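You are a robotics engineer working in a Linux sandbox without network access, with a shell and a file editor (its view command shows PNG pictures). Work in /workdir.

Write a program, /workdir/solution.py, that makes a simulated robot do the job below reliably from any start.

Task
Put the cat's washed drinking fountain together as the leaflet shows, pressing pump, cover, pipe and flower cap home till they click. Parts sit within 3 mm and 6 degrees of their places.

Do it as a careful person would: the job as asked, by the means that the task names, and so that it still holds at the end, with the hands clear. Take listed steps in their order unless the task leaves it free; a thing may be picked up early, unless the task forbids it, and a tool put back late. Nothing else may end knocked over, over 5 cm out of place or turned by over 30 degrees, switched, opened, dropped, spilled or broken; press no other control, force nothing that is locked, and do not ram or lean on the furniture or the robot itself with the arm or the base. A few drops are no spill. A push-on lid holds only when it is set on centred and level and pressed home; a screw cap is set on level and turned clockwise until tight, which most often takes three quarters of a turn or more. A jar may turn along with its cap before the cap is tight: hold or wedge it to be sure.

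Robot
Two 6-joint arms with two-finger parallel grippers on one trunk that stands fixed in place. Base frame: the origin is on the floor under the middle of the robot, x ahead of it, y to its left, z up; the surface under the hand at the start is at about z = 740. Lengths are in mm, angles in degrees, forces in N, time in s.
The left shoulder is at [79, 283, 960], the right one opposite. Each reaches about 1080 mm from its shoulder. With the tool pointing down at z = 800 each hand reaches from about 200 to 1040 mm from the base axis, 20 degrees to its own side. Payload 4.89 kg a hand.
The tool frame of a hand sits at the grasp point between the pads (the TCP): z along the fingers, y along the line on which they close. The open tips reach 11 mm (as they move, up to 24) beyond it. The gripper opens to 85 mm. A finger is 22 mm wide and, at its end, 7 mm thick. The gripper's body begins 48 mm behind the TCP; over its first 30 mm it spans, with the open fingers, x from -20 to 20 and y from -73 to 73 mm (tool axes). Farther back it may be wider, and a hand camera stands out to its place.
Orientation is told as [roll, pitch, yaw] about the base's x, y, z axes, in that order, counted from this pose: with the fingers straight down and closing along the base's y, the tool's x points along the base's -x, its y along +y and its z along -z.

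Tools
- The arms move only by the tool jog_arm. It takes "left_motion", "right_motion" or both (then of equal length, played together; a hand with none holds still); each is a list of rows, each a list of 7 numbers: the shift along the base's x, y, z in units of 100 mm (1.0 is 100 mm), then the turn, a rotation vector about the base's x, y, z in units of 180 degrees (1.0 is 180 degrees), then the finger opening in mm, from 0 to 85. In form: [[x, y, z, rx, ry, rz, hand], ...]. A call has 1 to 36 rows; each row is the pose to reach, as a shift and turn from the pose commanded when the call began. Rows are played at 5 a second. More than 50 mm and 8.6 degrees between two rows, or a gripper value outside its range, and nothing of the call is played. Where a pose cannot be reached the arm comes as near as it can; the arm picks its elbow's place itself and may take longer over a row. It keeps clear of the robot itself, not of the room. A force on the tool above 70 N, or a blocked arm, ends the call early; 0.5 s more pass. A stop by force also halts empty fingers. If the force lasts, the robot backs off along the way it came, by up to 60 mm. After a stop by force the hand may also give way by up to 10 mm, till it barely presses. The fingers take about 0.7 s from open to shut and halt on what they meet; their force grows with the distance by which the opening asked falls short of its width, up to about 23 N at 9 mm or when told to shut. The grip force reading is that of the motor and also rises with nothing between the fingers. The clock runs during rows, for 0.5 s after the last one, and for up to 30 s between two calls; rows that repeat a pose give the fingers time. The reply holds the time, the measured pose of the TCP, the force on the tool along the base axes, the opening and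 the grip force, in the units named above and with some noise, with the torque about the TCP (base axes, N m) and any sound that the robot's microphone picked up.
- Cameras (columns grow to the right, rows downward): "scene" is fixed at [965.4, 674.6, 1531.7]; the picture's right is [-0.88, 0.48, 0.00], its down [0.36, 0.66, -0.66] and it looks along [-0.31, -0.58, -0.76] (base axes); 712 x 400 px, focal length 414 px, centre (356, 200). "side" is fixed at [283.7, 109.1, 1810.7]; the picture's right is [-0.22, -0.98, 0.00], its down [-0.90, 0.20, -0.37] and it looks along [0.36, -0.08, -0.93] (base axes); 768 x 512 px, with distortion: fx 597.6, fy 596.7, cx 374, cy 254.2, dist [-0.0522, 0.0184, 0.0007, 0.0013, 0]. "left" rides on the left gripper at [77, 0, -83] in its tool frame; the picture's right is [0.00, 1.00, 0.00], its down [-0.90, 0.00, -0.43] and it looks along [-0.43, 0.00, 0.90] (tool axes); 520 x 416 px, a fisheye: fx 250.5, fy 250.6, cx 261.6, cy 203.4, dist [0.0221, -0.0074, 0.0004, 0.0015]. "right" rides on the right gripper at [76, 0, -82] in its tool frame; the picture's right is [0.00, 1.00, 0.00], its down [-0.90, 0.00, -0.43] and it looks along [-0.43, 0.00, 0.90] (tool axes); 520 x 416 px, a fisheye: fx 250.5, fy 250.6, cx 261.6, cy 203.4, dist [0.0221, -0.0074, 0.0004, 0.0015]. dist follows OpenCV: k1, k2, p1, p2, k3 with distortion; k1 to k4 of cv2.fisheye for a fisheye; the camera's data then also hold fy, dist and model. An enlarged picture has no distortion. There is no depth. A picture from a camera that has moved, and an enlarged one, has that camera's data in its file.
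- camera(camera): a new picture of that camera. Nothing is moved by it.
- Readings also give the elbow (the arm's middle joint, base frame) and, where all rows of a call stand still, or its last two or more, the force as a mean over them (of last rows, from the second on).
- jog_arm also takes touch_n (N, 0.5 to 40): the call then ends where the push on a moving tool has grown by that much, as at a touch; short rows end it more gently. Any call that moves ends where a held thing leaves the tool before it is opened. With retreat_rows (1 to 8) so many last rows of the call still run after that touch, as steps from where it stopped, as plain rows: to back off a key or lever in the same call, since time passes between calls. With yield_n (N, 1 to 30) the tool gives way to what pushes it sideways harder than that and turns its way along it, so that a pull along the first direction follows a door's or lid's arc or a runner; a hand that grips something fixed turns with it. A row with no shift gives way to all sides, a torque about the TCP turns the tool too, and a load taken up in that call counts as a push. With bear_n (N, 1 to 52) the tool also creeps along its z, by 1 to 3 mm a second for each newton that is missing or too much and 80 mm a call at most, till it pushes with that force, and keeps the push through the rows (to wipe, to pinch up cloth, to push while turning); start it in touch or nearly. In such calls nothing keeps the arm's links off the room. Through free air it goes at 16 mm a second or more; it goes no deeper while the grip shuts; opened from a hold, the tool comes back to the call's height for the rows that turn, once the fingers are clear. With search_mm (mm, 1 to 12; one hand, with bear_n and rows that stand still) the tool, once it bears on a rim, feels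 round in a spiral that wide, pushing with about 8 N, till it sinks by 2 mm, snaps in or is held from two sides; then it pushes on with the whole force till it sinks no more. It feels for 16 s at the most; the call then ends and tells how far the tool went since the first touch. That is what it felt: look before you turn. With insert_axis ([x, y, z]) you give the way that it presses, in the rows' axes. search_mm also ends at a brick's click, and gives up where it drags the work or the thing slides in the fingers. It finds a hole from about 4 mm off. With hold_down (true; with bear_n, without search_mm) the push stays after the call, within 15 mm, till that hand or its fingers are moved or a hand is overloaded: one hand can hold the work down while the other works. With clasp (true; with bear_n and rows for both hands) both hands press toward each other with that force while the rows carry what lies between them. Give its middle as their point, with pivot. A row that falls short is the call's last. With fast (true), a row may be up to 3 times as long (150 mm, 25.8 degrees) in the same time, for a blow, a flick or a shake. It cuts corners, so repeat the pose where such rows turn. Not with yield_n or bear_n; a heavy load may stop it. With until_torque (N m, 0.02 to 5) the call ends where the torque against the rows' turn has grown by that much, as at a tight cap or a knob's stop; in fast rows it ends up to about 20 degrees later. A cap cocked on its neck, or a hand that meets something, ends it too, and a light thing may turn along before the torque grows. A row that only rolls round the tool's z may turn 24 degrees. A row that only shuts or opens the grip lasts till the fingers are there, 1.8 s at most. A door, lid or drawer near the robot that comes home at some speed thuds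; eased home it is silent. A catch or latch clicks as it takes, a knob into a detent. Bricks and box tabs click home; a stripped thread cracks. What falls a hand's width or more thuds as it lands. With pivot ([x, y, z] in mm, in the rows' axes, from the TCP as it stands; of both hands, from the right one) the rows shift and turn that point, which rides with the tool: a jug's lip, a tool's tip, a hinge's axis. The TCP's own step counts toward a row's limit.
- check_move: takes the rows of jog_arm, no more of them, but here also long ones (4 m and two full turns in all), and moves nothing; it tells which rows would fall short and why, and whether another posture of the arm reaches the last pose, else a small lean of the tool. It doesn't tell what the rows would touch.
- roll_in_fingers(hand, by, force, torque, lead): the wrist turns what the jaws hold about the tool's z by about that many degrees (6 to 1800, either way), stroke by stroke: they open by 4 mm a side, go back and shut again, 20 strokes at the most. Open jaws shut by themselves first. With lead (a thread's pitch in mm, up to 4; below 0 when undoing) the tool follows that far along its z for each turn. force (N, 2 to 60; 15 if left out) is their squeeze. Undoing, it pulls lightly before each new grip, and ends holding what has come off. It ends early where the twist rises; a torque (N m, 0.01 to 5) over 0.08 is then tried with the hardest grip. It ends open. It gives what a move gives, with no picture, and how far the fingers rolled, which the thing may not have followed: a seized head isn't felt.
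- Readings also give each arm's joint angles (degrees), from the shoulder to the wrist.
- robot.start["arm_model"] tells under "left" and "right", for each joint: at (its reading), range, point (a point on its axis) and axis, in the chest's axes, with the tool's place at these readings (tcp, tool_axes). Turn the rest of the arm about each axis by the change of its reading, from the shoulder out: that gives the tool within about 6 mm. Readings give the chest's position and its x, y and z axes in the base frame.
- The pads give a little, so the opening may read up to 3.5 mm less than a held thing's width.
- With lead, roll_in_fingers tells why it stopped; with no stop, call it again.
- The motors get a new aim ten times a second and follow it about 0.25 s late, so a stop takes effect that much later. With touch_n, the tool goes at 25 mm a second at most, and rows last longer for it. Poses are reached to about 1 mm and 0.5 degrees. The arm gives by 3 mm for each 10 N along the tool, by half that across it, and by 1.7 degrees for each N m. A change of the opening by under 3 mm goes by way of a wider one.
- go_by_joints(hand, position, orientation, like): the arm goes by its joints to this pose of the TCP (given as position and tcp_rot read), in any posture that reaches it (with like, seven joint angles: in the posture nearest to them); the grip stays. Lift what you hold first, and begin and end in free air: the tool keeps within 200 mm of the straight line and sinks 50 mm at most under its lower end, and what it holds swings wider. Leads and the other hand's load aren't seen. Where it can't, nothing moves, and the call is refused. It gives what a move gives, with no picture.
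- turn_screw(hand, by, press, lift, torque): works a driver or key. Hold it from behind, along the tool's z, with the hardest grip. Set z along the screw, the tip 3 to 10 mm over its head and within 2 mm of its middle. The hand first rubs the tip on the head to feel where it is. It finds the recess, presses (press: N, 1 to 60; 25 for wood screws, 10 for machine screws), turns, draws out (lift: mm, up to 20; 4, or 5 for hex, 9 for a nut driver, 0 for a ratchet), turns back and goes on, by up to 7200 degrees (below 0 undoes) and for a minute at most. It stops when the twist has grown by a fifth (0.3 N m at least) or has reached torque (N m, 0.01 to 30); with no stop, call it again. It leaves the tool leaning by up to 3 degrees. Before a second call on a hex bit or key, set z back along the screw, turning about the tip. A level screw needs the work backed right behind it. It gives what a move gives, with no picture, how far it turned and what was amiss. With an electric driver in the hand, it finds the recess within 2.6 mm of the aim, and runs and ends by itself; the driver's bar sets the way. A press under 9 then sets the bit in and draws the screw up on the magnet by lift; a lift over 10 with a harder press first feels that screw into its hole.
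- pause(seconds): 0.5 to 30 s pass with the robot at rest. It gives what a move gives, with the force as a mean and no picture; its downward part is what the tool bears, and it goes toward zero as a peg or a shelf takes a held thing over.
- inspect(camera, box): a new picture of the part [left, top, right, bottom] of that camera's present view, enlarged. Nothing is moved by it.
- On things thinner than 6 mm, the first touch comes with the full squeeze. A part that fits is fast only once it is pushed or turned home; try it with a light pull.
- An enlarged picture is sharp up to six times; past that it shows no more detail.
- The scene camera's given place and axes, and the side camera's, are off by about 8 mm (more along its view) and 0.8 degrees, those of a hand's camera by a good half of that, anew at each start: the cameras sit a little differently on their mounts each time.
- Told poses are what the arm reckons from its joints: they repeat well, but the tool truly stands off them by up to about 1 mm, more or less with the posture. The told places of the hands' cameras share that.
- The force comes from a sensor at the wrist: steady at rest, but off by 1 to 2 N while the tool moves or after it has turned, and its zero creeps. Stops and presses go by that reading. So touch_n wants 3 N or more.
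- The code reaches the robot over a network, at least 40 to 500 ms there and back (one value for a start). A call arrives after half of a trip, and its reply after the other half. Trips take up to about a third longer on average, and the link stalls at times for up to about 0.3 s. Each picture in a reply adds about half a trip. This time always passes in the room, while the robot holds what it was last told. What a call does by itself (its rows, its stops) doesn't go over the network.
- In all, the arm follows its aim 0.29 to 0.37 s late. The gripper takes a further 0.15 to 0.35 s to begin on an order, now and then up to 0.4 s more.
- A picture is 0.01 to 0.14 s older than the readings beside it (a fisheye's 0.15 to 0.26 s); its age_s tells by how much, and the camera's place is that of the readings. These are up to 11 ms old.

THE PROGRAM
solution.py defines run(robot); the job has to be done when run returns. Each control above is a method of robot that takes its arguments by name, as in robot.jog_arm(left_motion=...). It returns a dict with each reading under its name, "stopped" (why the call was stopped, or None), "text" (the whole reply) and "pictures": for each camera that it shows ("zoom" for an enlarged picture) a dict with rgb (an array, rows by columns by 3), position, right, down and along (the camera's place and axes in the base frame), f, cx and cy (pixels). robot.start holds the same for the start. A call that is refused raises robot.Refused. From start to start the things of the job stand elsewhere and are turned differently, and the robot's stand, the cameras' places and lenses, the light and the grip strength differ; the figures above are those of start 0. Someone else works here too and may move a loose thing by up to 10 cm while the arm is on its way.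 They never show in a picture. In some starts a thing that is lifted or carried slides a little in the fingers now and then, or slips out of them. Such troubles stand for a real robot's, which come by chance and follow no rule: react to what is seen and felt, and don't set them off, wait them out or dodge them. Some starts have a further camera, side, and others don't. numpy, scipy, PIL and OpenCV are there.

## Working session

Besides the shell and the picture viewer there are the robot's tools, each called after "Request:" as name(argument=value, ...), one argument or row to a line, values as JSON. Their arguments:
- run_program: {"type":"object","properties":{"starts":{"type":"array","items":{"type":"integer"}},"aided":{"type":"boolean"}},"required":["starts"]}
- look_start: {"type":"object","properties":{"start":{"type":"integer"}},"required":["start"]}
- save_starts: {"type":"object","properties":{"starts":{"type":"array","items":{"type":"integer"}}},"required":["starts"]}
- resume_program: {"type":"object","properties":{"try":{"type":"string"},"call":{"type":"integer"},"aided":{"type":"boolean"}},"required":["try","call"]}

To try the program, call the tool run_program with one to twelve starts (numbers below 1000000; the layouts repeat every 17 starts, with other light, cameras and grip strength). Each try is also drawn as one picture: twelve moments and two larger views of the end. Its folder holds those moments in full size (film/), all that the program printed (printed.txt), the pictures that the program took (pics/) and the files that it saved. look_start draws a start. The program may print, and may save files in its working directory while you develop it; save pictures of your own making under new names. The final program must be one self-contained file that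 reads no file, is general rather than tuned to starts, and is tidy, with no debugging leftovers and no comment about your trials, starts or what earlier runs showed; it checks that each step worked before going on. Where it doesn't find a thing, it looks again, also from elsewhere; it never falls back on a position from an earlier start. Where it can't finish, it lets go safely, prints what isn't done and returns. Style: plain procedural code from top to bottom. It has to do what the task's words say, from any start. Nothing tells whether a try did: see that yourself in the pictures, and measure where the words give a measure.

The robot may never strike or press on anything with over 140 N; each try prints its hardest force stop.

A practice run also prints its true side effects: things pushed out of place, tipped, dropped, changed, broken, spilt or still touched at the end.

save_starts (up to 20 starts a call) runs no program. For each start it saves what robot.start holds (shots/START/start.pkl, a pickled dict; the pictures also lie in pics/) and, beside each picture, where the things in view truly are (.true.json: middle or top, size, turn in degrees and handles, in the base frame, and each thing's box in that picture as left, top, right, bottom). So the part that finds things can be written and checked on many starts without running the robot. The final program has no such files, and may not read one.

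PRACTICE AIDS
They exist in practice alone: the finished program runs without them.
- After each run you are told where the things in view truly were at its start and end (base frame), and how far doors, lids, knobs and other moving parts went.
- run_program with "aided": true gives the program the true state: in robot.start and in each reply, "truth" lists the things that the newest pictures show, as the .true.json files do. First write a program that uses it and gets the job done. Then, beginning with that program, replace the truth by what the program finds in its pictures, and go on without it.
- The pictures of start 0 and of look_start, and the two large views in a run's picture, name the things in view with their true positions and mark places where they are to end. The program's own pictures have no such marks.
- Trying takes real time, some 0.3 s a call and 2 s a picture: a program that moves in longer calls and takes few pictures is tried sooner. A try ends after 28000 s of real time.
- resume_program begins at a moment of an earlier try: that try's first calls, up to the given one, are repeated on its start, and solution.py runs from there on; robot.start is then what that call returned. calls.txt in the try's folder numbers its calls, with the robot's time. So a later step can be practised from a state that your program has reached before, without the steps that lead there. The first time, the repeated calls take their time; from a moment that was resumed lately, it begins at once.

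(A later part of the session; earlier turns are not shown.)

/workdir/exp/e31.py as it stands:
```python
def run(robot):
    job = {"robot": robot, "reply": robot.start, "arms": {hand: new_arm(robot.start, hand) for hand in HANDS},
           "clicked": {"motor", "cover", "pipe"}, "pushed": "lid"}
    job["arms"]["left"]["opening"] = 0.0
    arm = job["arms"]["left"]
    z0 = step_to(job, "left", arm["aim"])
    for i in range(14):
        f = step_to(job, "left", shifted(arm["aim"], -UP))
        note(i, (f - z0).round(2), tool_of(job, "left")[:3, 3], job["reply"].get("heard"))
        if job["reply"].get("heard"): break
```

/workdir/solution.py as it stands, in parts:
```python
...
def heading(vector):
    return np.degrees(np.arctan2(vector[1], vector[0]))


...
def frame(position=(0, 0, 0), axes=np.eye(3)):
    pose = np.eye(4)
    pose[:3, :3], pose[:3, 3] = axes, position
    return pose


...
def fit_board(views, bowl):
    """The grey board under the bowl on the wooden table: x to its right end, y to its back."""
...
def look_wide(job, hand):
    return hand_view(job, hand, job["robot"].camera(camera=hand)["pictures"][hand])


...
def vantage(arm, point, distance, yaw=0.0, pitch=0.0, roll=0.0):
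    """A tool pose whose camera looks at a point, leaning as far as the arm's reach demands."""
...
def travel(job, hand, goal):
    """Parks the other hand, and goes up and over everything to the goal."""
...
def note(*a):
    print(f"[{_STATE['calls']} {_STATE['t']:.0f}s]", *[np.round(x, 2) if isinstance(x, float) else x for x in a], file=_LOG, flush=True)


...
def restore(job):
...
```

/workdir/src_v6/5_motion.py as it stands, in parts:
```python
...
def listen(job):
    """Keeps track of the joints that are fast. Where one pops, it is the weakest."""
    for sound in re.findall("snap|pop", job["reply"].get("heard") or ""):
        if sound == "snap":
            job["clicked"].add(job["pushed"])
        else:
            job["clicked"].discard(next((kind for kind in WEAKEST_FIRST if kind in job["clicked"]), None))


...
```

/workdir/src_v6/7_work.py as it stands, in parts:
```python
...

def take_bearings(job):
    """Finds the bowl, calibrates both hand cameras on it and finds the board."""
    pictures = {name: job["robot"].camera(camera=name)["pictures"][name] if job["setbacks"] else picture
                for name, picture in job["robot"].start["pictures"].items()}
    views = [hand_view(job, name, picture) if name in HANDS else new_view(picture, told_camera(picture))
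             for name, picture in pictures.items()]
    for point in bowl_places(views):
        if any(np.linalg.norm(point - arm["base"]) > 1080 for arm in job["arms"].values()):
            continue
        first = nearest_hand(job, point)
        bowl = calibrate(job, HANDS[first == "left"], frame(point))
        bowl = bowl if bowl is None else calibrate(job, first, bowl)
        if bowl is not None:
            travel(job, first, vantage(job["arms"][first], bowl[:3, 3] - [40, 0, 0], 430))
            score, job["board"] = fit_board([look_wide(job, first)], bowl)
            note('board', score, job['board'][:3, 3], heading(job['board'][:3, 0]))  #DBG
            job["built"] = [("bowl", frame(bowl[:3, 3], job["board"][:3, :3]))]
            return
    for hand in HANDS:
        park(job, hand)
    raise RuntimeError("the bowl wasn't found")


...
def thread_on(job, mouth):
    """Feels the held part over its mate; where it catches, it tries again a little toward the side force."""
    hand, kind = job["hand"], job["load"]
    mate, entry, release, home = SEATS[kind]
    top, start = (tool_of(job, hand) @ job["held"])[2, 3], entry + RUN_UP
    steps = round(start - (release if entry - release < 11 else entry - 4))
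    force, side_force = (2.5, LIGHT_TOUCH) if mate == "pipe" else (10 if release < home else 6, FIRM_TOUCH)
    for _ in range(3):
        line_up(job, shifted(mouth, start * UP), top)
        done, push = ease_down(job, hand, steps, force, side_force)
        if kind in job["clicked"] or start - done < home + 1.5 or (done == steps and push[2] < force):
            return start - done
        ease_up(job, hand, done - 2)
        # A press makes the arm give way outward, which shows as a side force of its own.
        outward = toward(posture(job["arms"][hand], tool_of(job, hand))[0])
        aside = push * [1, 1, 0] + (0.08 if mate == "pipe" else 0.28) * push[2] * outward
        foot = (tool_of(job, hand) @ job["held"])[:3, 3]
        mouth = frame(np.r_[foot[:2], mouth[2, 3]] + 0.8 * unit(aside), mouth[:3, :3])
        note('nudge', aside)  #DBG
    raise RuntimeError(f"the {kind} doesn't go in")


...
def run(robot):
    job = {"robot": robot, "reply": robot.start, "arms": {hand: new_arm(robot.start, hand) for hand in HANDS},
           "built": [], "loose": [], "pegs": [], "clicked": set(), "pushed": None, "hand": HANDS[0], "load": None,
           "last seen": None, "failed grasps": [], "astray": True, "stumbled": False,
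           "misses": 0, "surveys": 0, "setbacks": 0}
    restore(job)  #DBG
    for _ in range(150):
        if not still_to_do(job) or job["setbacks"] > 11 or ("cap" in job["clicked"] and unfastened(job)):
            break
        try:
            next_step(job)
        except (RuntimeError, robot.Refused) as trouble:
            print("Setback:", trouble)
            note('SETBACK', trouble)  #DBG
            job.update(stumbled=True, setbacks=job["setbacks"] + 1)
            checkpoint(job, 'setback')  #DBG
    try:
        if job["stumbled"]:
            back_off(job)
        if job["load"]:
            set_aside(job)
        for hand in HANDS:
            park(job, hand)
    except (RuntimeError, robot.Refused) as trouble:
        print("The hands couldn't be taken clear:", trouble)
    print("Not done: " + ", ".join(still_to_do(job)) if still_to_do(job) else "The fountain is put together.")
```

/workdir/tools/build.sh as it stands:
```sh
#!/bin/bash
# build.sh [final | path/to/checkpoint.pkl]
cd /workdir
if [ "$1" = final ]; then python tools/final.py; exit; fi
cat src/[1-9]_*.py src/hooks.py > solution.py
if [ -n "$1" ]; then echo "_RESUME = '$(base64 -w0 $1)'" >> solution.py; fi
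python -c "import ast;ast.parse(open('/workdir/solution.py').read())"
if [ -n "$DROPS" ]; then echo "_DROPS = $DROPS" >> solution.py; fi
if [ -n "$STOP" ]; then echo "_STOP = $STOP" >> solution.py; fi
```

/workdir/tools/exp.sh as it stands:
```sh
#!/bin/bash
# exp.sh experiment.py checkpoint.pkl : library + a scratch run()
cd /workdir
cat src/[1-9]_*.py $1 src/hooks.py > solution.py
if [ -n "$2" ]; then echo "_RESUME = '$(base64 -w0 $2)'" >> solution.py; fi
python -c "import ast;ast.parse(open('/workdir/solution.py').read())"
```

```bash
cd /workdir; tools/exp.sh exp/e31.py runs/049_start102/ck_476_pod.pkl
```

```text
(no output)
```

Request:
resume_program(
  try="049_start102",
  call=503,
)

```text
start 102: the program ran to its end; ended at 949 s after 17 calls; force stops 0; side effects: fountain lid is still touched; picture: runs/051_start102/film.png
truly, at the start (base frame, mm): pump impeller middle [651.0, 184.0, 765.0], turned 81.0 degrees; foam sleeve middle [440.0, -43.0, 767.0], turned -100.0 degrees; filter tray middle [858.0, 95.0, 761.0], turned 159.0 degrees; carbon filter pod middle [677.0, 252.0, 755.0], turned 39.0 degrees; carbon filter pod middle [839.0, 392.0, 747.0], turned -130.0 degrees; carbon filter pod middle [325.0, -157.0, 759.0], turned 143.0 degrees; fountain lid middle [541.0, -202.0, 765.0], turned -135.0 degrees; leaf collar middle [916.0, 287.0, 756.0], turned 65.0 degrees; petal ring middle [399.0, -277.0, 759.0], turned -99.0 degrees; pump motor middle [711.0, 162.0, 765.0], turned -83.0 degrees; pump cover middle [536.0, 102.0, 762.0], turned 146.0 degrees; riser pipe middle [398.0, -119.0, 794.0], turned -135.0 degrees; flower cap middle [618.0, 130.0, 760.0], turned 47.0 degrees; fountain bowl middle [684.0, -55.0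, 788.0], turned -135.0 degrees; fountain parts board middle [647.0, -18.0, 754.0], turned -135.0 degrees
truly, at the end (base frame, mm): filter tray middle [684.0, -56.0, 813.0], turned 105.0 degrees; carbon filter pod middle [696.0, -12.0, 814.0], turned -38.0 degrees; carbon filter pod middle [640.0, -67.0, 814.0], turned -147.0 degrees; carbon filter pod middle [716.0, -88.0, 814.0], turned -180.0 degrees; fountain lid middle [684.0, -56.0, 876.0], turned -120.0 degrees; leaf collar middle [916.0, 287.0, 756.0], turned 65.0 degrees; petal ring middle [399.0, -277.0, 759.0], turned -99.0 degrees; flower cap middle [618.0, 130.0, 760.0], turned 47.0 degrees; fountain bowl middle [684.0, -55.0, 788.0], turned -135.0 degrees; fountain parts board middle [647.0, -18.0, 754.0], turned -135.0 degrees; cat fountain leaflet middle [950.0, -143.0, 873.0], turned -138.0 degrees
sim 949.0 cpu 0 calls 15
```

```bash
cd /workdir; cat runs/051_start102/log.txt | cut -c1-200
```

```text
[2 929s] 0 [ 0.29 -0.2   0.04] [684.4 -55.2 911.5] None
[3 931s] 1 [ 0.33  0.39 -0.11] [684.3 -55.1 909.8] None
[4 932s] 2 [ 0.22  0.15 -0.12] [684.3 -55.2 909.3] None
[5 934s] 3 [-0.17  0.09  0.48] [684.3 -55.2 908.4] None
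[6 935s] 4 [-0.84  0.87  2.57] [684.  -55.1 907.9] None
[7 937s] 5 [-0.79  0.18 -0.29] [684.1 -54.9 906.2] None
[8 938s] 6 [-0.49  0.39  0.05] [683.7 -54.9 905.2] None
[9 940s] 7 [-0.11  0.3   0.35] [684.  -55.  903.7] None
[10 941s] 8 [-0.12  0.4  -0.04] [683.9 -54.9 903.2] None
[11 943s] 9 [-0.29  0.6  -0.02] [683.7 -55.  902.5] None
[12 944s] 10 [-0.09  0.23  0.  ] [683.8 -55.1 900.9] None
[13 946s] 11 [ 0.    0.32 -0.07] [683.8 -54.9 900.2] None
[14 947s] 12 [-0.23  0.17  0.24] [684.  -55.  899.2] None
[15 949s] 13 [-0.66 -0.07  0.  ] [683.8 -54.9 898.5] None
```

```bash
cd /workdir; python - <<'EOF'
p='src/7_work.py'; s=open(p).read()
s=s.replace('''    """Feels the held part over its mate; where it catches, it tries again a little toward the side force."""
''','''    """Feels the held part over its mate; where it catches, it tries again a little toward the side force.

    The lid is felt further down than the others, past the step in its bore where its plate meets its hub.
    """
''')
s=s.replace('''    steps = round(start - (release if entry - release < 11 else entry - 4))
''','''    threaded = entry - (12 if kind == "lid" else 4)
    steps = round(start - (release if entry - release < 11 else threaded))
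''')
s=s.replace('''    restore(job)  #DBG
''','''    troubles = (RuntimeError, ValueError, IndexError, robot.Refused)
    restore(job)  #DBG
''').replace("except (RuntimeError, robot.Refused) as trouble:","except troubles as trouble:")
s=s.replace('''            note('SETBACK', trouble)  #DBG''','''            note('SETBACK', repr(trouble))  #DBG''')
open(p,'w').write(s)
EOF
tools/build.sh final; cat > tools/lint.py <<'EOF'
import ast,collections,builtins
src=open('/workdir/solution.py').read(); t=ast.parse(src)
loads=collections.Counter(n.id for n in ast.walk(t) if isinstance(n,ast.Name) and isinstance(n.ctx,ast.Load))
top=[]
for n in t.body:
    if isinstance(n,ast.FunctionDef): top.append(n.name)
    elif isinstance(n,ast.Assign): top+=[x.id for g in n.targets for x in ast.walk(g) if isinstance(x,ast.Name)]
    elif isinstance(n,(ast.Import,ast.ImportFrom)): top+=[a.asname or a.name for a in n.names]
print('unused top',[n for n in top if not loads[n]],'dups',[n for n,c in collections.Counter(top).items() if c>1])
for f in [n for n in t.body if isinstance(n,ast.FunctionDef)]:
    st={x.id for x in ast.walk(f) if isinstance(x,ast.Name) and isinstance(x.ctx,ast.Store)}|{a.arg for x in ast.walk(f) if isinstance(x,ast.arguments) for a in x.args+([x.vararg] if x.vararg else [])+([x.kwarg] if x.kwarg else [])}|{x.name for x in ast.walk(f) if isinstance(x,(ast.FunctionDef,ast.ExceptHandler)) and x is not f and x.name}
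    ld={x.id for x in ast.walk(f) if isinstance(x,ast.Name) and isinstance(x.ctx,ast.Load)}
    if st-ld-{'_'}: print(f.name,'unused',st-ld-{'_'})
    if ld-st-set(top)-set(dir(builtins)): print(f.name,'undefined',ld-st-set(top)-set(dir(builtins)))
EOF
python tools/lint.py; grep -n "#" solution.py; grep -n -i -E "trial|start [0-9]|run [0-9]|debug|practice" solution.py
```

```text
1845 lines, longest 120
unused top ['run'] dups []
move undefined {'pace'}
take_bearings unused {'score'}
23:# ---------------------------------------------------------------- geometry
112:# ---------------------------------------------------------------- the parts
251:# ---------------------------------------------------------------- the hand
285:# ---------------------------------------------------------------- pictures
605:# ---------------------------------------------------------------- finding loose parts
793:# ---------------------------------------------------------------- the arms
795:CELL = 1.0  # The arm moves on a grid this fine.
1064:# ---------------------------------------------------------------- choosing a grip
1066:# Width where it is held; heights over its foot of the fingertips and of the top of the wall that they hold.
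1312:# ---------------------------------------------------------------- taking bearings
1461:# ---------------------------------------------------------------- taking a part
1599:# ---------------------------------------------------------------- putting a part in
1601:# The part that it goes onto, and heights of its foot over the board: where the two meet, where it is
1602:# let go and where it is home. Motor and cover are pushed till they click. A side force of little over
1603:# 1 N on the top of the pipe pops the cover off, so the last parts are let go early and slide home.
1693:        # A press makes the arm give way outward, which shows as a side force of its own.
1772:# ---------------------------------------------------------------- the job
```

```bash
cd /workdir; grep -h "\] board" runs/04[129]_start*/log.txt | awk '{print $4}' | sort -n | tr '\n' ' '
```

```text
0.3349732 0.40001196 0.44048846 0.44666952 0.4585112 0.46257353 0.4692435 0.4788004 0.48337406 0.48424247 0.4847498 0.50286233 0.50305754 0.50441045 0.5105714 0.5127845 0.51625746 0.52027416 0.52392817 0.5280421 0.53461564 0.53579116 0.5394402 0.5397182 0.5470824 0.5538577 0.5752774 0.60720986 0.6369591 
```

```bash
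cd /workdir; python - <<'EOF'
p='src/7_work.py'; s=open(p).read()
old=s[s.index("            travel(job, first, vantage(job[\"arms\"][first], bowl[:3, 3] - [40"):s.index("            job[\"built\"] = [(\"bowl\", frame(bowl[:3, 3], job[\"board\"]")]
s=s.replace(old,'''            job["board"] = find_board(job, first, bowl)
''')
s=s.replace('''def take_bearings(job):''','''def find_board(job, hand, bowl):
    views = []
    for yaw in (0, 50, -50):
        travel(job, hand, vantage(job["arms"][hand], bowl[:3, 3] - [40, 0, 0], 430, yaw))
        views.append(look_wide(job, hand))
        score, board = fit_board(views, bowl)
        note('board', score, board[:3, 3], heading(board[:3, 0]))  #DBG
        if score > 0.2:
            return board
    raise RuntimeError("the board wasn't found")


def take_bearings(job):''')
open(p,'w').write(s)
EOF
sed -n '/^def find_board/,/^def look_over/p' src/7_work.py; tools/build.sh final; python tools/lint.py; rm -rf src_v7; cp -r src src_v7; cp solution.py /workdir/final_v7.py
```

```text
def find_board(job, hand, bowl):
    views = []
    for yaw in (0, 50, -50):
        travel(job, hand, vantage(job["arms"][hand], bowl[:3, 3] - [40, 0, 0], 430, yaw))
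        views.append(look_wide(job, hand))
        score, board = fit_board(views, bowl)
        note('board', score, board[:3, 3], heading(board[:3, 0]))  #DBG
        if score > 0.2:
            return board
    raise RuntimeError("the board wasn't found")


def take_bearings(job):
    """Finds the bowl, calibrates both hand cameras on it and finds the board."""
    pictures = {name: job["robot"].camera(camera=name)["pictures"][name] if job["setbacks"] else picture
                for name, picture in job["robot"].start["pictures"].items()}
    views = [hand_view(job, name, picture) if name in HANDS else new_view(picture, told_camera(picture))
             for name, picture in pictures.items()]
    for point in bowl_places(views):
        if any(np.linalg.norm(point - arm["base"]) > 1080 for arm in job["arms"].values()):
            continue
        first = nearest_hand(job, point)
        bowl = calibrate(job, HANDS[first == "left"], frame(point))
        bowl = bowl if bowl is None else calibrate(job, first, bowl)
        if bowl is not None:
            job["board"] = find_board(job, first, bowl)
            job["built"] = [("bowl", frame(bowl[:3, 3], job["board"][:3, :3]))]
            return
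    for hand in HANDS:
        park(job, hand)
    raise RuntimeError("the bowl wasn't found")


def look_over(job, point, yaw):
1855 lines, longest 120
unused top ['run'] dups []
move undefined {'pace'}
```

```bash
cd /workdir; python - <<'EOF'
p='src/5_motion.py'; s=open(p).read()
s=s.replace('''        else:
            job["clicked"].discard(''','''        else:
            print("Setback: a joint popped open")
            job["clicked"].discard(''')
open(p,'w').write(s)
EOF
tools/build.sh final; python tools/lint.py; rm -rf src_v7; cp -r src src_v7; cp solution.py final_v7.py; sed -n '/^def listen/,/^def jog/p;/^def run(/,$p' solution.py
```

```text
1856 lines, longest 120
unused top ['run'] dups []
move undefined {'pace'}
def listen(job):
    """Keeps track of the joints that are fast. Where one pops, it is the weakest."""
    for sound in re.findall("snap|pop", job["reply"].get("heard") or ""):
        if sound == "snap":
            job["clicked"].add(job["pushed"])
        else:
            print("Setback: a joint popped open")
            job["clicked"].discard(next((kind for kind in WEAKEST_FIRST if kind in job["clicked"]), None))


def jog(job, hand, poses, **limits):
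def run(robot):
    job = {"robot": robot, "reply": robot.start, "arms": {hand: new_arm(robot.start, hand) for hand in HANDS},
           "built": [], "loose": [], "pegs": [], "clicked": set(), "pushed": None, "hand": HANDS[0], "load": None,
           "last seen": None, "failed grasps": [], "astray": True, "stumbled": False,
           "misses": 0, "surveys": 0, "setbacks": 0}
    troubles = (RuntimeError, ValueError, IndexError, robot.Refused)
    for _ in range(150):
        if not still_to_do(job) or job["setbacks"] > 11 or ("cap" in job["clicked"] and unfastened(job)):
            break
        try:
            next_step(job)
        except troubles as trouble:
            print("Setback:", trouble)
            job.update(stumbled=True, setbacks=job["setbacks"] + 1)
    try:
        if job["stumbled"]:
            back_off(job)
        if job["load"]:
            set_aside(job)
        for hand in HANDS:
            park(job, hand)
    except troubles as trouble:
        print("The hands couldn't be taken clear:", trouble)
    print("Not done: " + ", ".join(still_to_do(job)) if still_to_do(job) else "The fountain is put together.")
```

Request:
run_program(
  starts=[112,113,114,115,116,117,118,119,120,121,122,123],
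  aided=false,
)

```text
start 112: the program ran to its end; ended at 1146 s after 669 calls; force stops 0; side effects: none; picture: runs/052_start112/film.png
truly, at the start (base frame, mm): pump impeller middle [777.0, 273.0, 753.0], turned 45.0 degrees; foam sleeve middle [428.0, -145.0, 767.0], turned -49.0 degrees; filter tray middle [843.0, 38.0, 761.0], turned 125.0 degrees; carbon filter pod middle [805.0, 187.0, 759.0], turned 32.0 degrees; carbon filter pod middle [712.0, 160.0, 759.0], turned -168.0 degrees; carbon filter pod middle [337.0, -267.0, 759.0], turned 133.0 degrees; fountain lid middle [541.0, -272.0, 765.0], turned -135.0 degrees; leaf collar middle [947.0, 181.0, 757.0], turned -34.0 degrees; petal ring middle [392.0, -332.0, 759.0], turned -135.0 degrees; pump motor middle [649.0, 119.0, 765.0], turned 142.0 degrees; pump cover middle [529.0, -105.0, 765.0], turned 106.0 degrees; riser pipe middle [398.0, -189.0, 794.0], turned -135.0 degrees; flower cap middle [735.0, 238.0, 748.0], turned 15.0 degrees; fountain bowl middle [684.0, -125.0, 788.0], turned -135.0 degrees; fountain parts board middle [647.0, -89.0, 754.0], turned -135.0 degrees
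truly, at the end (base frame, mm): pump impeller middle [683.0, -125.0, 779.0], turned 15.0 degrees; foam sleeve middle [685.0, -125.0, 777.0], turned -53.0 degrees; filter tray middle [684.0, -125.0, 813.0], turned 105.0 degrees; carbon filter pod middle [640.0, -137.0, 814.0], turned 16.0 degrees; carbon filter pod middle [696.0, -80.0, 814.0], turned 132.0 degrees; carbon filter pod middle [716.0, -157.0, 814.0], turned -147.0 degrees; fountain lid middle [685.0, -125.0, 831.0], turned -120.0 degrees; leaf collar middle [692.0, -127.0, 851.0], turned -18.0 degrees; petal ring middle [684.0, -125.0, 865.0], turned -135.0 degrees; pump motor middle [684.0, -125.0, 771.0], turned 126.0 degrees; pump cover middle [684.0, -125.0, 794.0], turned 107.0 degrees; riser pipe middle [684.0, -125.0, 838.0], turned -135.0 degrees; flower cap middle [684.0, -125.0, 881.0], turned 17.0 degrees
Setback: the cover isn't where it was
Setback: the left arm was stopped: stopped in row 10 (left hand): the held thing left the tool; the commanded pose is now the measured one
Setback: the ring isn't in its place
The fountain is put together.

start 113: the program ran to its end; ended at 1074 s after 750 calls; force stops 0; side effects: none; picture: runs/052_start113/film.png
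truly, at the start (base frame, mm): pump impeller middle [724.0, 247.0, 765.0], turned 155.0 degrees; foam sleeve middle [472.0, -288.0, 767.0], turned -135.0 degrees; filter tray middle [920.0, 128.0, 761.0], turned 42.0 degrees; carbon filter pod middle [607.0, 181.0, 755.0], turned 38.0 degrees; carbon filter pod middle [796.0, 345.0, 759.0], turned 115.0 degrees; carbon filter pod middle [599.0, 44.0, 759.0], turned 139.0 degrees; fountain lid middle [576.0, -166.0, 765.0], turned -135.0 degrees; leaf collar middle [1017.0, 238.0, 759.0], turned 109.0 degrees; petal ring middle [399.0, -192.0, 759.0], turned -19.0 degrees; pump motor middle [840.0, 409.0, 761.0], turned 142.0 degrees; pump cover middle [539.0, 6.0, 765.0], turned 30.0 degrees; riser pipe middle [433.0, -83.0, 794.0], turned -135.0 degrees; flower cap middle [496.0, 78.0, 748.0], turned 156.0 degrees; fountain bowl middle [719.0, -19.0, 788.0], turned -135.0 degrees; fountain parts board middle [682.0, 18.0, 754.0], turned -135.0 degrees
truly, at the end (base frame, mm): pump impeller middle [719.0, -19.0, 779.0], turned 136.0 degrees; foam sleeve middle [720.0, -19.0, 777.0], turned -105.0 degrees; filter tray middle [720.0, -19.0, 813.0], turned -15.0 degrees; carbon filter pod middle [731.0, 25.0, 814.0], turned -36.0 degrees; carbon filter pod middle [753.0, -52.0, 814.0], turned 86.0 degrees; carbon filter pod middle [676.0, -31.0, 814.0], turned 154.0 degrees; fountain lid middle [720.0, -20.0, 831.0], turned -135.0 degrees; leaf collar middle [718.0, -12.0, 851.0], turned 105.0 degrees; petal ring middle [719.0, -19.0, 865.0], turned 45.0 degrees; pump motor middle [719.0, -19.0, 771.0], turned 111.0 degrees; pump cover middle [719.0, -19.0, 794.0], turned 28.0 degrees; riser pipe middle [719.0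, -19.0, 838.0], turned -136.0 degrees; flower cap middle [720.0, -19.0, 881.0], turned -174.0 degrees
Setback: the sleeve isn't where it was
Setback: a joint popped open
The fountain is put together.

start 114: the program ran to its end; ended at 1025 s after 620 calls; force stops 0; side effects: none; picture: runs/052_start114/film.png
truly, at the start (base frame, mm): pump impeller middle [590.0, -30.0, 753.0], turned 172.0 degrees; foam sleeve middle [459.0, -216.0, 767.0], turned 159.0 degrees; filter tray middle [861.0, -90.0, 761.0], turned -135.0 degrees; carbon filter pod middle [965.0, 136.0, 747.0], turned 46.0 degrees; carbon filter pod middle [745.0, 94.0, 758.0], turned 79.0 degrees; carbon filter pod middle [339.0, -368.0, 759.0], turned -121.0 degrees; fountain lid middle [576.0, -378.0, 765.0], turned -135.0 degrees; leaf collar middle [883.0, 115.0, 759.0], turned 51.0 degrees; petal ring middle [469.0, -468.0, 759.0], turned -43.0 degrees; pump motor middle [704.0, 35.0, 765.0], turned -12.0 degrees; pump cover middle [646.0, -86.0, 765.0], turned 91.0 degrees; riser pipe middle [433.0, -295.0, 794.0], turned -135.0 degrees; flower cap middle [589.0, -105.0, 760.0], turned 48.0 degrees; fountain bowl middle [719.0, -231.0, 788.0], turned -135.0 degrees; fountain parts board middle [682.0, -195.0, 754.0], turned -135.0 degrees
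truly, at the end (base frame, mm): pump impeller middle [719.0, -231.0, 779.0], turned 148.0 degrees; foam sleeve middle [720.0, -231.0, 777.0], turned 158.0 degrees; filter tray middle [719.0, -232.0, 813.0], turned -135.0 degrees; carbon filter pod middle [732.0, -187.0, 814.0], turned -16.0 degrees; carbon filter pod middle [675.0, -243.0, 814.0], turned 100.0 degrees; carbon filter pod middle [752.0, -264.0, 814.0], turned -152.0 degrees; fountain lid middle [720.0, -232.0, 831.0], turned -120.0 degrees; leaf collar middle [728.0, -234.0, 851.0], turned -16.0 degrees; petal ring middle [719.0, -232.0, 865.0], turned -16.0 degrees; pump motor middle [719.0, -232.0, 771.0], turned -42.0 degrees; pump cover middle [719.0, -232.0, 794.0], turned 87.0 degrees; riser pipe middle [719.0, -232.0, 838.0], turned -135.0 degrees; flower cap middle [719.0, -232.0, 881.0], turned 32.0 degrees
Setback: the cover isn't where it was
The fountain is put together.

start 115: the program ran to its end; ended at 947 s after 606 calls; force stops 0; side effects: none; picture: runs/052_start115/film.png
truly, at the start (base frame, mm): pump impeller middle [596.0, -94.0, 765.0], turned -46.0 degrees; foam sleeve middle [479.0, -189.0, 767.0], turned -154.0 degrees; filter tray middle [849.0, -26.0, 761.0], turned 48.0 degrees; carbon filter pod middle [996.0, 51.0, 759.0], turned -146.0 degrees; carbon filter pod middle [709.0, 25.0, 759.0], turned 72.0 degrees; carbon filter pod middle [363.0, -256.0, 759.0], turned 5.0 degrees; fountain lid middle [576.0, -308.0, 765.0], turned -135.0 degrees; leaf collar middle [862.0, 279.0, 754.0], turned 97.0 degrees; petal ring middle [423.0, -401.0, 759.0], turned -177.0 degrees; pump motor middle [915.0, 133.0, 765.0], turned -29.0 degrees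; pump cover middle [591.0, 30.0, 759.0], turned -159.0 degrees; riser pipe middle [433.0, -225.0, 794.0], turned -135.0 degrees; flower cap middle [652.0, 78.0, 754.0], turned -56.0 degrees; fountain bowl middle [719.0, -161.0, 788.0], turned -135.0 degrees; cat fountain leaflet middle [880.0, -390.0, 873.0], turned -125.0 degrees; fountain parts board middle [682.0, -124.0, 754.0], turned -135.0 degrees
truly, at the end (base frame, mm): pump impeller middle [719.0, -161.0, 779.0], turned -43.0 degrees; foam sleeve middle [718.0, -161.0, 777.0], turned 175.0 degrees; filter tray middle [720.0, -160.0, 813.0], turned 105.0 degrees; carbon filter pod middle [732.0, -116.0, 814.0], turned 169.0 degrees; carbon filter pod middle [676.0, -172.0, 814.0], turned 57.0 degrees; carbon filter pod middle [752.0, -193.0, 814.0], turned -10.0 degrees; fountain lid middle [720.0, -161.0, 831.0], turned -120.0 degrees; leaf collar middle [717.0, -153.0, 851.0], turned 104.0 degrees; petal ring middle [719.0, -161.0, 865.0], turned -135.0 degrees; pump motor middle [719.0, -161.0, 771.0], turned -44.0 degrees; pump cover middle [719.0, -161.0, 794.0], turned -161.0 degrees; riser pipe middle [719.0, -161.0, 838.0], turned -120.0 degrees; flower cap middle [719.0, -161.0, 881.0], turned -67.0 degrees
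The fountain is put together.

start 116: the program ran to its end; ended at 896 s after 577 calls; force stops 0; side effects: none; picture: runs/052_start116/film.png
truly, at the start (base frame, mm): pump impeller middle [735.0, 142.0, 765.0], turned 62.0 degrees; foam sleeve middle [504.0, -121.0, 767.0], turned 49.0 degrees; filter tray middle [825.0, -55.0, 761.0], turned -135.0 degrees; carbon filter pod middle [899.0, 182.0, 747.0], turned -48.0 degrees; carbon filter pod middle [695.0, 46.0, 759.0], turned 41.0 degrees; carbon filter pod middle [270.0, -328.0, 759.0], turned 178.0 degrees; fountain lid middle [541.0, -343.0, 765.0], turned -135.0 degrees; leaf collar middle [936.0, 50.0, 759.0], turned -141.0 degrees; petal ring middle [382.0, -431.0, 759.0], turned 178.0 degrees; pump motor middle [759.0, 203.0, 758.0], turned -83.0 degrees; pump cover middle [559.0, -10.0, 761.0], turned 26.0 degrees; riser pipe middle [398.0, -260.0, 794.0], turned -135.0 degrees; flower cap middle [600.0, 42.0, 748.0], turned -58.0 degrees; fountain bowl middle [684.0, -196.0, 788.0], turned -135.0 degrees; fountain parts board middle [647.0, -159.0, 754.0], turned -135.0 degrees; cat fountain leaflet middle [922.0, -347.0, 873.0], turned -123.0 degrees
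truly, at the end (base frame, mm): pump impeller middle [683.0, -195.0, 779.0], turned 47.0 degrees; foam sleeve middle [683.0, -196.0, 777.0], turned 47.0 degrees; filter tray middle [684.0, -196.0, 813.0], turned -135.0 degrees; carbon filter pod middle [695.0, -151.0, 814.0], turned -168.0 degrees; carbon filter pod middle [640.0, -208.0, 814.0], turned 26.0 degrees; carbon filter pod middle [716.0, -229.0, 814.0], turned 148.0 degrees; fountain lid middle [684.0, -196.0, 831.0], turned -120.0 degrees; leaf collar middle [677.0, -201.0, 851.0], turned -135.0 degrees; petal ring middle [684.0, -195.0, 865.0], turned 166.0 degrees; pump motor middle [683.0, -196.0, 771.0], turned -111.0 degrees; pump cover middle [684.0, -196.0, 794.0], turned -113.0 degrees; riser pipe middle [684.0, -196.0, 838.0], turned -120.0 degrees; flower cap middle [684.0, -196.0, 881.0], turned -73.0 degrees
The fountain is put together.

start 117: the program ran to its end; ended at 874 s after 584 calls; force stops 0; side effects: none; picture: runs/052_start117/film.png
truly, at the start (base frame, mm): pump impeller middle [542.0, 85.0, 765.0], turned -172.0 degrees; foam sleeve middle [395.0, -76.0, 767.0], turned 27.0 degrees; filter tray middle [805.0, 39.0, 761.0], turned -143.0 degrees; carbon filter pod middle [845.0, 324.0, 747.0], turned -100.0 degrees; carbon filter pod middle [471.0, 52.0, 754.0], turned 131.0 degrees; carbon filter pod middle [250.0, -231.0, 759.0], turned 53.0 degrees; fountain lid middle [506.0, -237.0, 765.0], turned -135.0 degrees; leaf collar middle [781.0, 242.0, 759.0], turned 150.0 degrees; petal ring middle [400.0, -371.0, 759.0], turned 178.0 degrees; pump motor middle [694.0, 123.0, 765.0], turned -135.0 degrees; pump cover middle [501.0, -18.0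, 765.0], turned -138.0 degrees; riser pipe middle [362.0, -154.0, 794.0], turned -135.0 degrees; flower cap middle [592.0, 66.0, 760.0], turned 26.0 degrees; fountain bowl middle [648.0, -90.0, 788.0], turned -135.0 degrees; fountain parts board middle [612.0, -53.0, 754.0], turned -135.0 degrees; cat fountain leaflet middle [885.0, -184.0, 873.0], turned -135.0 degrees
truly, at the end (base frame, mm): pump impeller middle [649.0, -90.0, 779.0], turned 163.0 degrees; foam sleeve middle [649.0, -90.0, 777.0], turned 12.0 degrees; filter tray middle [648.0, -90.0, 813.0], turned -135.0 degrees; carbon filter pod middle [681.0, -122.0, 814.0], turned -131.0 degrees; carbon filter pod middle [604.0, -102.0, 814.0], turned 129.0 degrees; carbon filter pod middle [659.0, -45.0, 814.0], turned 84.0 degrees; fountain lid middle [649.0, -91.0, 831.0], turned -120.0 degrees; leaf collar middle [646.0, -82.0, 851.0], turned 105.0 degrees; petal ring middle [649.0, -90.0, 865.0], turned 164.0 degrees; pump motor middle [648.0, -90.0, 771.0], turned -149.0 degrees; pump cover middle [648.0, -90.0, 794.0], turned -153.0 degrees; riser pipe middle [648.0, -90.0, 838.0], turned -135.0 degrees; flower cap middle [648.0, -90.0, 881.0], turned 30.0 degrees
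The fountain is put together.

start 118: the program ran to its end; ended at 967 s after 428 calls; force stops 0; side effects: none; picture: runs/052_start118/film.png
truly, at the start (base frame, mm): pump impeller middle [471.0, -106.0, 753.0], turned 155.0 degrees; foam sleeve middle [576.0, -101.0, 767.0], turned 106.0 degrees; filter tray middle [942.0, -28.0, 761.0], turned -45.0 degrees; carbon filter pod middle [1006.0, 131.0, 755.0], turned 129.0 degrees; carbon filter pod middle [816.0, 28.0, 759.0], turned 5.0 degrees; carbon filter pod middle [348.0, -280.0, 759.0], turned -169.0 degrees; fountain lid middle [576.0, -308.0, 765.0], turned -135.0 degrees; leaf collar middle [953.0, 215.0, 751.0], turned 96.0 degrees; petal ring middle [428.0, -367.0, 759.0], turned -135.0 degrees; pump motor middle [749.0, 181.0, 760.0], turned 173.0 degrees; pump cover middle [684.0, 13.0, 765.0], turned -144.0 degrees; riser pipe middle [433.0, -225.0, 794.0], turned -135.0 degrees; flower cap middle [628.0, -13.0, 760.0], turned -39.0 degrees; fountain bowl middle [719.0, -161.0, 788.0], turned -135.0 degrees; fountain parts board middle [682.0, -124.0, 754.0], turned -135.0 degrees; cat fountain leaflet middle [849.0, -379.0, 873.0], turned -127.0 degrees
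truly, at the end (base frame, mm): pump impeller middle [719.0, -160.0, 779.0], turned 163.0 degrees; foam sleeve middle [576.0, -101.0, 767.0], turned 106.0 degrees; filter tray middle [942.0, -28.0, 761.0], turned -45.0 degrees; carbon filter pod middle [1006.0, 132.0, 755.0], turned 129.0 degrees; carbon filter pod middle [816.0, 28.0, 759.0], turned 5.0 degrees; carbon filter pod middle [348.0, -280.0, 759.0], turned -169.0 degrees; fountain lid middle [576.0, -308.0, 765.0], turned -135.0 degrees; leaf collar middle [953.0, 215.0, 751.0], turned 96.0 degrees; petal ring middle [428.0, -367.0, 759.0], turned -135.0 degrees; pump motor middle [719.0, -160.0, 771.0], turned 140.0 degrees; pump cover middle [719.0, -160.0, 794.0], turned -158.0 degrees; riser pipe middle [433.0, -225.0, 794.0], turned -135.0 degrees; flower cap middle [628.0, -13.0, 760.0], turned -39.0 degrees
Setback: the sleeve wasn't found
Setback: the sleeve wasn't found
Setback: the sleeve wasn't found
Setback: the sleeve wasn't found
Setback: the sleeve wasn't found
Setback: the sleeve wasn't found
Setback: the sleeve wasn't found
Setback: the sleeve wasn't found
Setback: the sleeve wasn't found
Setback: the sleeve wasn't found
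Setback: the sleeve wasn't found
Setback: the sleeve wasn't found
Not done: put in the sleeve, put in the pipe, put in the tray, put in the pod, put in the pod, put in the pod, put in the lid, put in the collar, put in the ring, put in the cap

start 119: the program ran to its end; ended at 898 s after 572 calls; force stops 0; side effects: none; picture: runs/052_start119/film.png
truly, at the start (base frame, mm): pump impeller middle [651.0, 184.0, 765.0], turned 81.0 degrees; foam sleeve middle [440.0, -43.0, 767.0], turned -100.0 degrees; filter tray middle [858.0, 95.0, 761.0], turned 159.0 degrees; carbon filter pod middle [677.0, 252.0, 755.0], turned 39.0 degrees; carbon filter pod middle [839.0, 392.0, 747.0], turned -130.0 degrees; carbon filter pod middle [325.0, -157.0, 759.0], turned 143.0 degrees; fountain lid middle [541.0, -202.0, 765.0], turned -135.0 degrees; leaf collar middle [916.0, 287.0, 756.0], turned 65.0 degrees; petal ring middle [399.0, -277.0, 759.0], turned -99.0 degrees; pump motor middle [711.0, 162.0, 765.0], turned -83.0 degrees; pump cover middle [536.0, 102.0, 762.0], turned 146.0 degrees; riser pipe middle [398.0, -119.0, 794.0], turned -135.0 degrees; flower cap middle [618.0, 130.0, 760.0], turned 47.0 degrees; fountain bowl middle [684.0, -55.0, 788.0], turned -135.0 degrees; fountain parts board middle [647.0, -18.0, 754.0], turned -135.0 degrees; cat fountain leaflet middle [950.0, -143.0, 873.0], turned -138.0 degrees
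truly, at the end (base frame, mm): pump impeller middle [684.0, -55.0, 779.0], turned 60.0 degrees; foam sleeve middle [683.0, -56.0, 777.0], turned -85.0 degrees; filter tray middle [684.0, -55.0, 813.0], turned 105.0 degrees; carbon filter pod middle [695.0, -11.0, 814.0], turned -4.0 degrees; carbon filter pod middle [640.0, -67.0, 814.0], turned -161.0 degrees; carbon filter pod middle [716.0, -87.0, 814.0], turned 173.0 degrees; fountain lid middle [684.0, -56.0, 831.0], turned -120.0 degrees; leaf collar middle [681.0, -47.0, 851.0], turned 106.0 degrees; petal ring middle [683.0, -55.0, 865.0], turned -75.0 degrees; pump motor middle [684.0, -55.0, 771.0], turned -97.0 degrees; pump cover middle [684.0, -55.0, 794.0], turned 129.0 degrees; riser pipe middle [684.0, -55.0, 838.0], turned -120.0 degrees; flower cap middle [684.0, -55.0, 881.0], turned 30.0 degrees
The fountain is put together.

start 120: the program ran to its end; ended at 1107 s after 644 calls; force stops 0; side effects: none; picture: runs/052_start120/film.png
truly, at the start (base frame, mm): pump impeller middle [666.0, 35.0, 765.0], turned 16.0 degrees; foam sleeve middle [590.0, -3.0, 767.0], turned -16.0 degrees; filter tray middle [861.0, -19.0, 761.0], turned -135.0 degrees; carbon filter pod middle [1010.0, 163.0, 747.0], turned 126.0 degrees; carbon filter pod middle [910.0, 214.0, 758.0], turned -48.0 degrees; carbon filter pod middle [389.0, -205.0, 759.0], turned 43.0 degrees; fountain lid middle [590.0, -303.0, 765.0], turned -40.0 degrees; leaf collar middle [713.0, 129.0, 759.0], turned 78.0 degrees; petal ring middle [412.0, -376.0, 759.0], turned -114.0 degrees; pump motor middle [854.0, 282.0, 759.0], turned -20.0 degrees; pump cover middle [434.0, -137.0, 761.0], turned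 67.0 degrees; riser pipe middle [433.0, -225.0, 794.0], turned -135.0 degrees; flower cap middle [769.0, 195.0, 754.0], turned 151.0 degrees; fountain bowl middle [719.0, -161.0, 788.0], turned -135.0 degrees; fountain parts board middle [682.0, -124.0, 754.0], turned -135.0 degrees; cat fountain leaflet middle [936.0, -294.0, 873.0], turned -136.0 degrees
truly, at the end (base frame, mm): pump impeller middle [718.0, -161.0, 779.0], turned 4.0 degrees; foam sleeve middle [719.0, -160.0, 777.0], turned -30.0 degrees; filter tray middle [719.0, -161.0, 813.0], turned -135.0 degrees; carbon filter pod middle [751.0, -194.0, 814.0], turned 50.0 degrees; carbon filter pod middle [731.0, -116.0, 814.0], turned -162.0 degrees; carbon filter pod middle [675.0, -173.0, 814.0], turned 44.0 degrees; fountain lid middle [719.0, -160.0, 831.0], turned -30.0 degrees; leaf collar middle [717.0, -153.0, 851.0], turned 105.0 degrees; petal ring middle [718.0, -161.0, 865.0], turned -135.0 degrees; pump motor middle [719.0, -161.0, 771.0], turned -65.0 degrees; pump cover middle [719.0, -161.0, 794.0], turned 80.0 degrees; riser pipe middle [719.0, -161.0, 838.0], turned -135.0 degrees; flower cap middle [719.0, -161.0, 881.0], turned 14.0 degrees
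Setback: the motor wasn't found
The fountain is put together.

start 121: the program ran to its end; ended at 1026 s after 583 calls; force stops 0; side effects: none; picture: runs/052_start121/film.png
truly, at the start (base frame, mm): pump impeller middle [853.0, 288.0, 753.0], turned 145.0 degrees; foam sleeve middle [463.0, -76.0, 767.0], turned 68.0 degrees; filter tray middle [825.0, 16.0, 761.0], turned -135.0 degrees; carbon filter pod middle [781.0, 212.0, 759.0], turned 139.0 degrees; carbon filter pod middle [987.0, 186.0, 747.0], turned -168.0 degrees; carbon filter pod middle [315.0, -224.0, 759.0], turned 71.0 degrees; fountain lid middle [541.0, -272.0, 765.0], turned -135.0 degrees; leaf collar middle [886.0, 215.0, 759.0], turned 137.0 degrees; petal ring middle [437.0, -399.0, 759.0], turned -164.0 degrees; pump motor middle [682.0, 136.0, 765.0], turned 50.0 degrees; pump cover middle [520.0, -23.0, 765.0], turned 117.0 degrees; riser pipe middle [398.0, -189.0, 794.0], turned -135.0 degrees; flower cap middle [565.0, 46.0, 760.0], turned -58.0 degrees; fountain bowl middle [684.0, -125.0, 788.0], turned -135.0 degrees; fountain parts board middle [647.0, -89.0, 754.0], turned -135.0 degrees
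truly, at the end (base frame, mm): pump impeller middle [684.0, -125.0, 779.0], turned 118.0 degrees; foam sleeve middle [685.0, -126.0, 777.0], turned 83.0 degrees; filter tray middle [684.0, -125.0, 813.0], turned -135.0 degrees; carbon filter pod middle [639.0, -137.0, 814.0], turned 123.0 degrees; carbon filter pod middle [696.0, -81.0, 814.0], turned 133.0 degrees; carbon filter pod middle [716.0, -159.0, 814.0], turned 156.0 degrees; fountain lid middle [685.0, -126.0, 831.0], turned -120.0 degrees; leaf collar middle [682.0, -117.0, 851.0], turned 105.0 degrees; petal ring middle [684.0, -125.0, 865.0], turned -135.0 degrees; pump motor middle [684.0, -125.0, 771.0], turned 35.0 degrees; pump cover middle [684.0, -125.0, 794.0], turned 118.0 degrees; riser pipe middle [684.0, -125.0, 838.0], turned -120.0 degrees; flower cap middle [684.0, -125.0, 881.0], turned -71.0 degrees
The fountain is put together.

start 122: the program ran to its end; ended at 990 s after 604 calls; force stops 0; side effects: none; picture: runs/052_start122/film.png
truly, at the start (base frame, mm): pump impeller middle [410.0, 566.0, 765.0], turned -112.0 degrees; foam sleeve middle [555.0, -88.0, 767.0], turned 123.0 degrees; filter tray middle [522.0, 495.0, 761.0], turned -90.0 degrees; carbon filter pod middle [307.0, 327.0, 756.0], turned 119.0 degrees; carbon filter pod middle [345.0, 619.0, 759.0], turned -129.0 degrees; carbon filter pod middle [330.0, -6.0, 759.0], turned 123.0 degrees; fountain lid middle [525.0, 90.0, 765.0], turned -90.0 degrees; leaf collar middle [447.0, 724.0, 751.0], turned 78.0 degrees; petal ring middle [462.0, -57.0, 759.0], turned -90.0 degrees; pump motor middle [397.0, 503.0, 765.0], turned -101.0 degrees; pump cover middle [401.0, 209.0, 765.0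], turned -11.0 degrees; riser pipe middle [365.0, 47.0, 794.0], turned -90.0 degrees; flower cap middle [390.0, 405.0, 760.0], turned 138.0 degrees; fountain bowl middle [522.0, 295.0, 788.0], turned -90.0 degrees; fountain parts board middle [470.0, 295.0, 754.0], turned -90.0 degrees; cat fountain leaflet middle [808.0, 236.0, 873.0], turned -90.0 degrees
truly, at the end (base frame, mm): pump impeller middle [522.0, 294.0, 779.0], turned -148.0 degrees; foam sleeve middle [522.0, 294.0, 777.0], turned 154.0 degrees; filter tray middle [522.0, 294.0, 813.0], turned -90.0 degrees; carbon filter pod middle [498.0, 334.0, 814.0], turned -133.0 degrees; carbon filter pod middle [499.0, 254.0, 814.0], turned -158.0 degrees; carbon filter pod middle [568.0, 294.0, 814.0], turned 169.0 degrees; fountain lid middle [522.0, 295.0, 831.0], turned -60.0 degrees; leaf collar middle [529.0, 298.0, 851.0], turned 27.0 degrees; petal ring middle [522.0, 295.0, 865.0], turned -30.0 degrees; pump motor middle [522.0, 295.0, 771.0], turned -130.0 degrees; pump cover middle [522.0, 295.0, 794.0], turned 4.0 degrees; riser pipe middle [522.0, 295.0, 838.0], turned -60.0 degrees; flower cap middle [522.0, 295.0, 881.0], turned 138.0 degrees; fountain bowl middle [522.0, 295.0, 788.0], turned -90.0 degrees; fountain parts board middle [470.0, 295.0, 754.0], turned -90.0 degrees
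The fountain is put together.

start 123: the program ran to its end; ended at 928 s after 596 calls; force stops 0; side effects: none; picture: runs/052_start123/film.png
truly, at the start (base frame, mm): pump impeller middle [519.0, -57.0, 753.0], turned 144.0 degrees; foam sleeve middle [496.0, -425.0, 767.0], turned -153.0 degrees; filter tray middle [861.0, -19.0, 761.0], turned -135.0 degrees; carbon filter pod middle [661.0, 32.0, 759.0], turned 83.0 degrees; carbon filter pod middle [976.0, 89.0, 759.0], turned 47.0 degrees; carbon filter pod middle [314.0, -289.0, 759.0], turned -43.0 degrees; fountain lid middle [549.0, -284.0, 765.0], turned -134.0 degrees; leaf collar middle [914.0, 236.0, 753.0], turned 92.0 degrees; petal ring middle [428.0, -367.0, 759.0], turned -135.0 degrees; pump motor middle [809.0, 126.0, 765.0], turned 145.0 degrees; pump cover middle [575.0, 6.0, 761.0], turned -25.0 degrees; riser pipe middle [433.0, -225.0, 794.0], turned -135.0 degrees; flower cap middle [493.0, -169.0, 760.0], turned -142.0 degrees; cat fountain leaflet middle [817.0, -408.0, 873.0], turned -131.0 degrees; fountain parts board middle [682.0, -124.0, 754.0], turned -135.0 degrees; fountain bowl middle [719.0, -161.0, 788.0], turned -135.0 degrees
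truly, at the end (base frame, mm): pump impeller middle [718.0, -161.0, 779.0], turned 150.0 degrees; foam sleeve middle [719.0, -160.0, 777.0], turned -121.0 degrees; filter tray middle [719.0, -160.0, 813.0], turned -135.0 degrees; carbon filter pod middle [676.0, -172.0, 814.0], turned 69.0 degrees; carbon filter pod middle [752.0, -192.0, 814.0], turned -14.0 degrees; carbon filter pod middle [732.0, -116.0, 814.0], turned -14.0 degrees; fountain lid middle [720.0, -161.0, 831.0], turned -135.0 degrees; leaf collar middle [716.0, -152.0, 851.0], turned 105.0 degrees; petal ring middle [719.0, -161.0, 865.0], turned -135.0 degrees; pump motor middle [719.0, -160.0, 771.0], turned 130.0 degrees; pump cover middle [719.0, -160.0, 794.0], turned 93.0 degrees; riser pipe middle [719.0, -160.0, 838.0], turned -135.0 degrees; flower cap middle [719.0, -160.0, 881.0], turned -169.0 degrees
The fountain is put together.
```

```bash
cd /workdir; ls; ls runs | tail -30; ls runs/052_start118 runs/052_start118/pics | head -80; cat runs/052_start118/printed.txt
```

```text
exp
final_v7.py
pics
runs
shots
solution.py
src
src_v1
src_v2
src_v3
src_v4
src_v5
src_v6
src_v7
start0
tools
v
045_start0
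046_start12
047_start12
048_start12
049_start100
049_start101
049_start102
049_start103
049_start104
049_start105
049_start106
049_start107
049_start108
049_start109
049_start110
049_start111
050_start102
051_start102
052_start112
052_start113
052_start114
052_start115
052_start116
052_start117
052_start118
052_start119
052_start120
052_start121
052_start122
052_start123
runs/052_start118:
calls.txt
film
film.png
pics
printed.txt
solution.py

runs/052_start118/pics:
000_left.json
000_left.png
000_right.json
000_right.png
000_scene.json
000_scene.png
000_side.json
000_side.png
004_zoom.json
004_zoom.png
006_zoom.json
006_zoom.png
009_zoom.json
009_zoom.png
012_zoom.json
012_zoom.png
016_zoom.json
016_zoom.png
019_zoom.json
019_zoom.png
021_zoom.json
021_zoom.png
024_zoom.json
024_zoom.png
026_right.json
026_right.png
029_zoom.json
029_zoom.png
030_zoom.json
030_zoom.png
031_zoom.json
031_zoom.png
032_zoom.json
032_zoom.png
034_zoom.json
034_zoom.png
035_zoom.json
035_zoom.png
037_zoom.json
037_zoom.png
038_zoom.json
038_zoom.png
042_zoom.json
042_zoom.png
043_zoom.json
043_zoom.png
044_zoom.json
044_zoom.png
045_zoom.json
045_zoom.png
048_zoom.json
048_zoom.png
051_zoom.json
051_zoom.png
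053_zoom.json
053_zoom.png
056_zoom.json
056_zoom.png
064_zoom.json
064_zoom.png
066_zoom.json
066_zoom.png
073_zoom.json
073_zoom.png
092_zoom.json
092_zoom.png
094_zoom.json
094_zoom.png
096_zoom.json
096_zoom.png
103_zoom.json
Setback: the sleeve wasn't found
Setback: the sleeve wasn't found
Setback: the sleeve wasn't found
Setback: the sleeve wasn't found
Setback: the sleeve wasn't found
Setback: the sleeve wasn't found
Setback: the sleeve wasn't found
Setback: the sleeve wasn't found
Setback: the sleeve wasn't found
Setback: the sleeve wasn't found
Setback: the sleeve wasn't found
Setback: the sleeve wasn't found
Not done: put in the sleeve, put in the pipe, put in the tray, put in the pod, put in the pod, put in the pod, put in the lid, put in the collar, put in the ring, put in the cap
```

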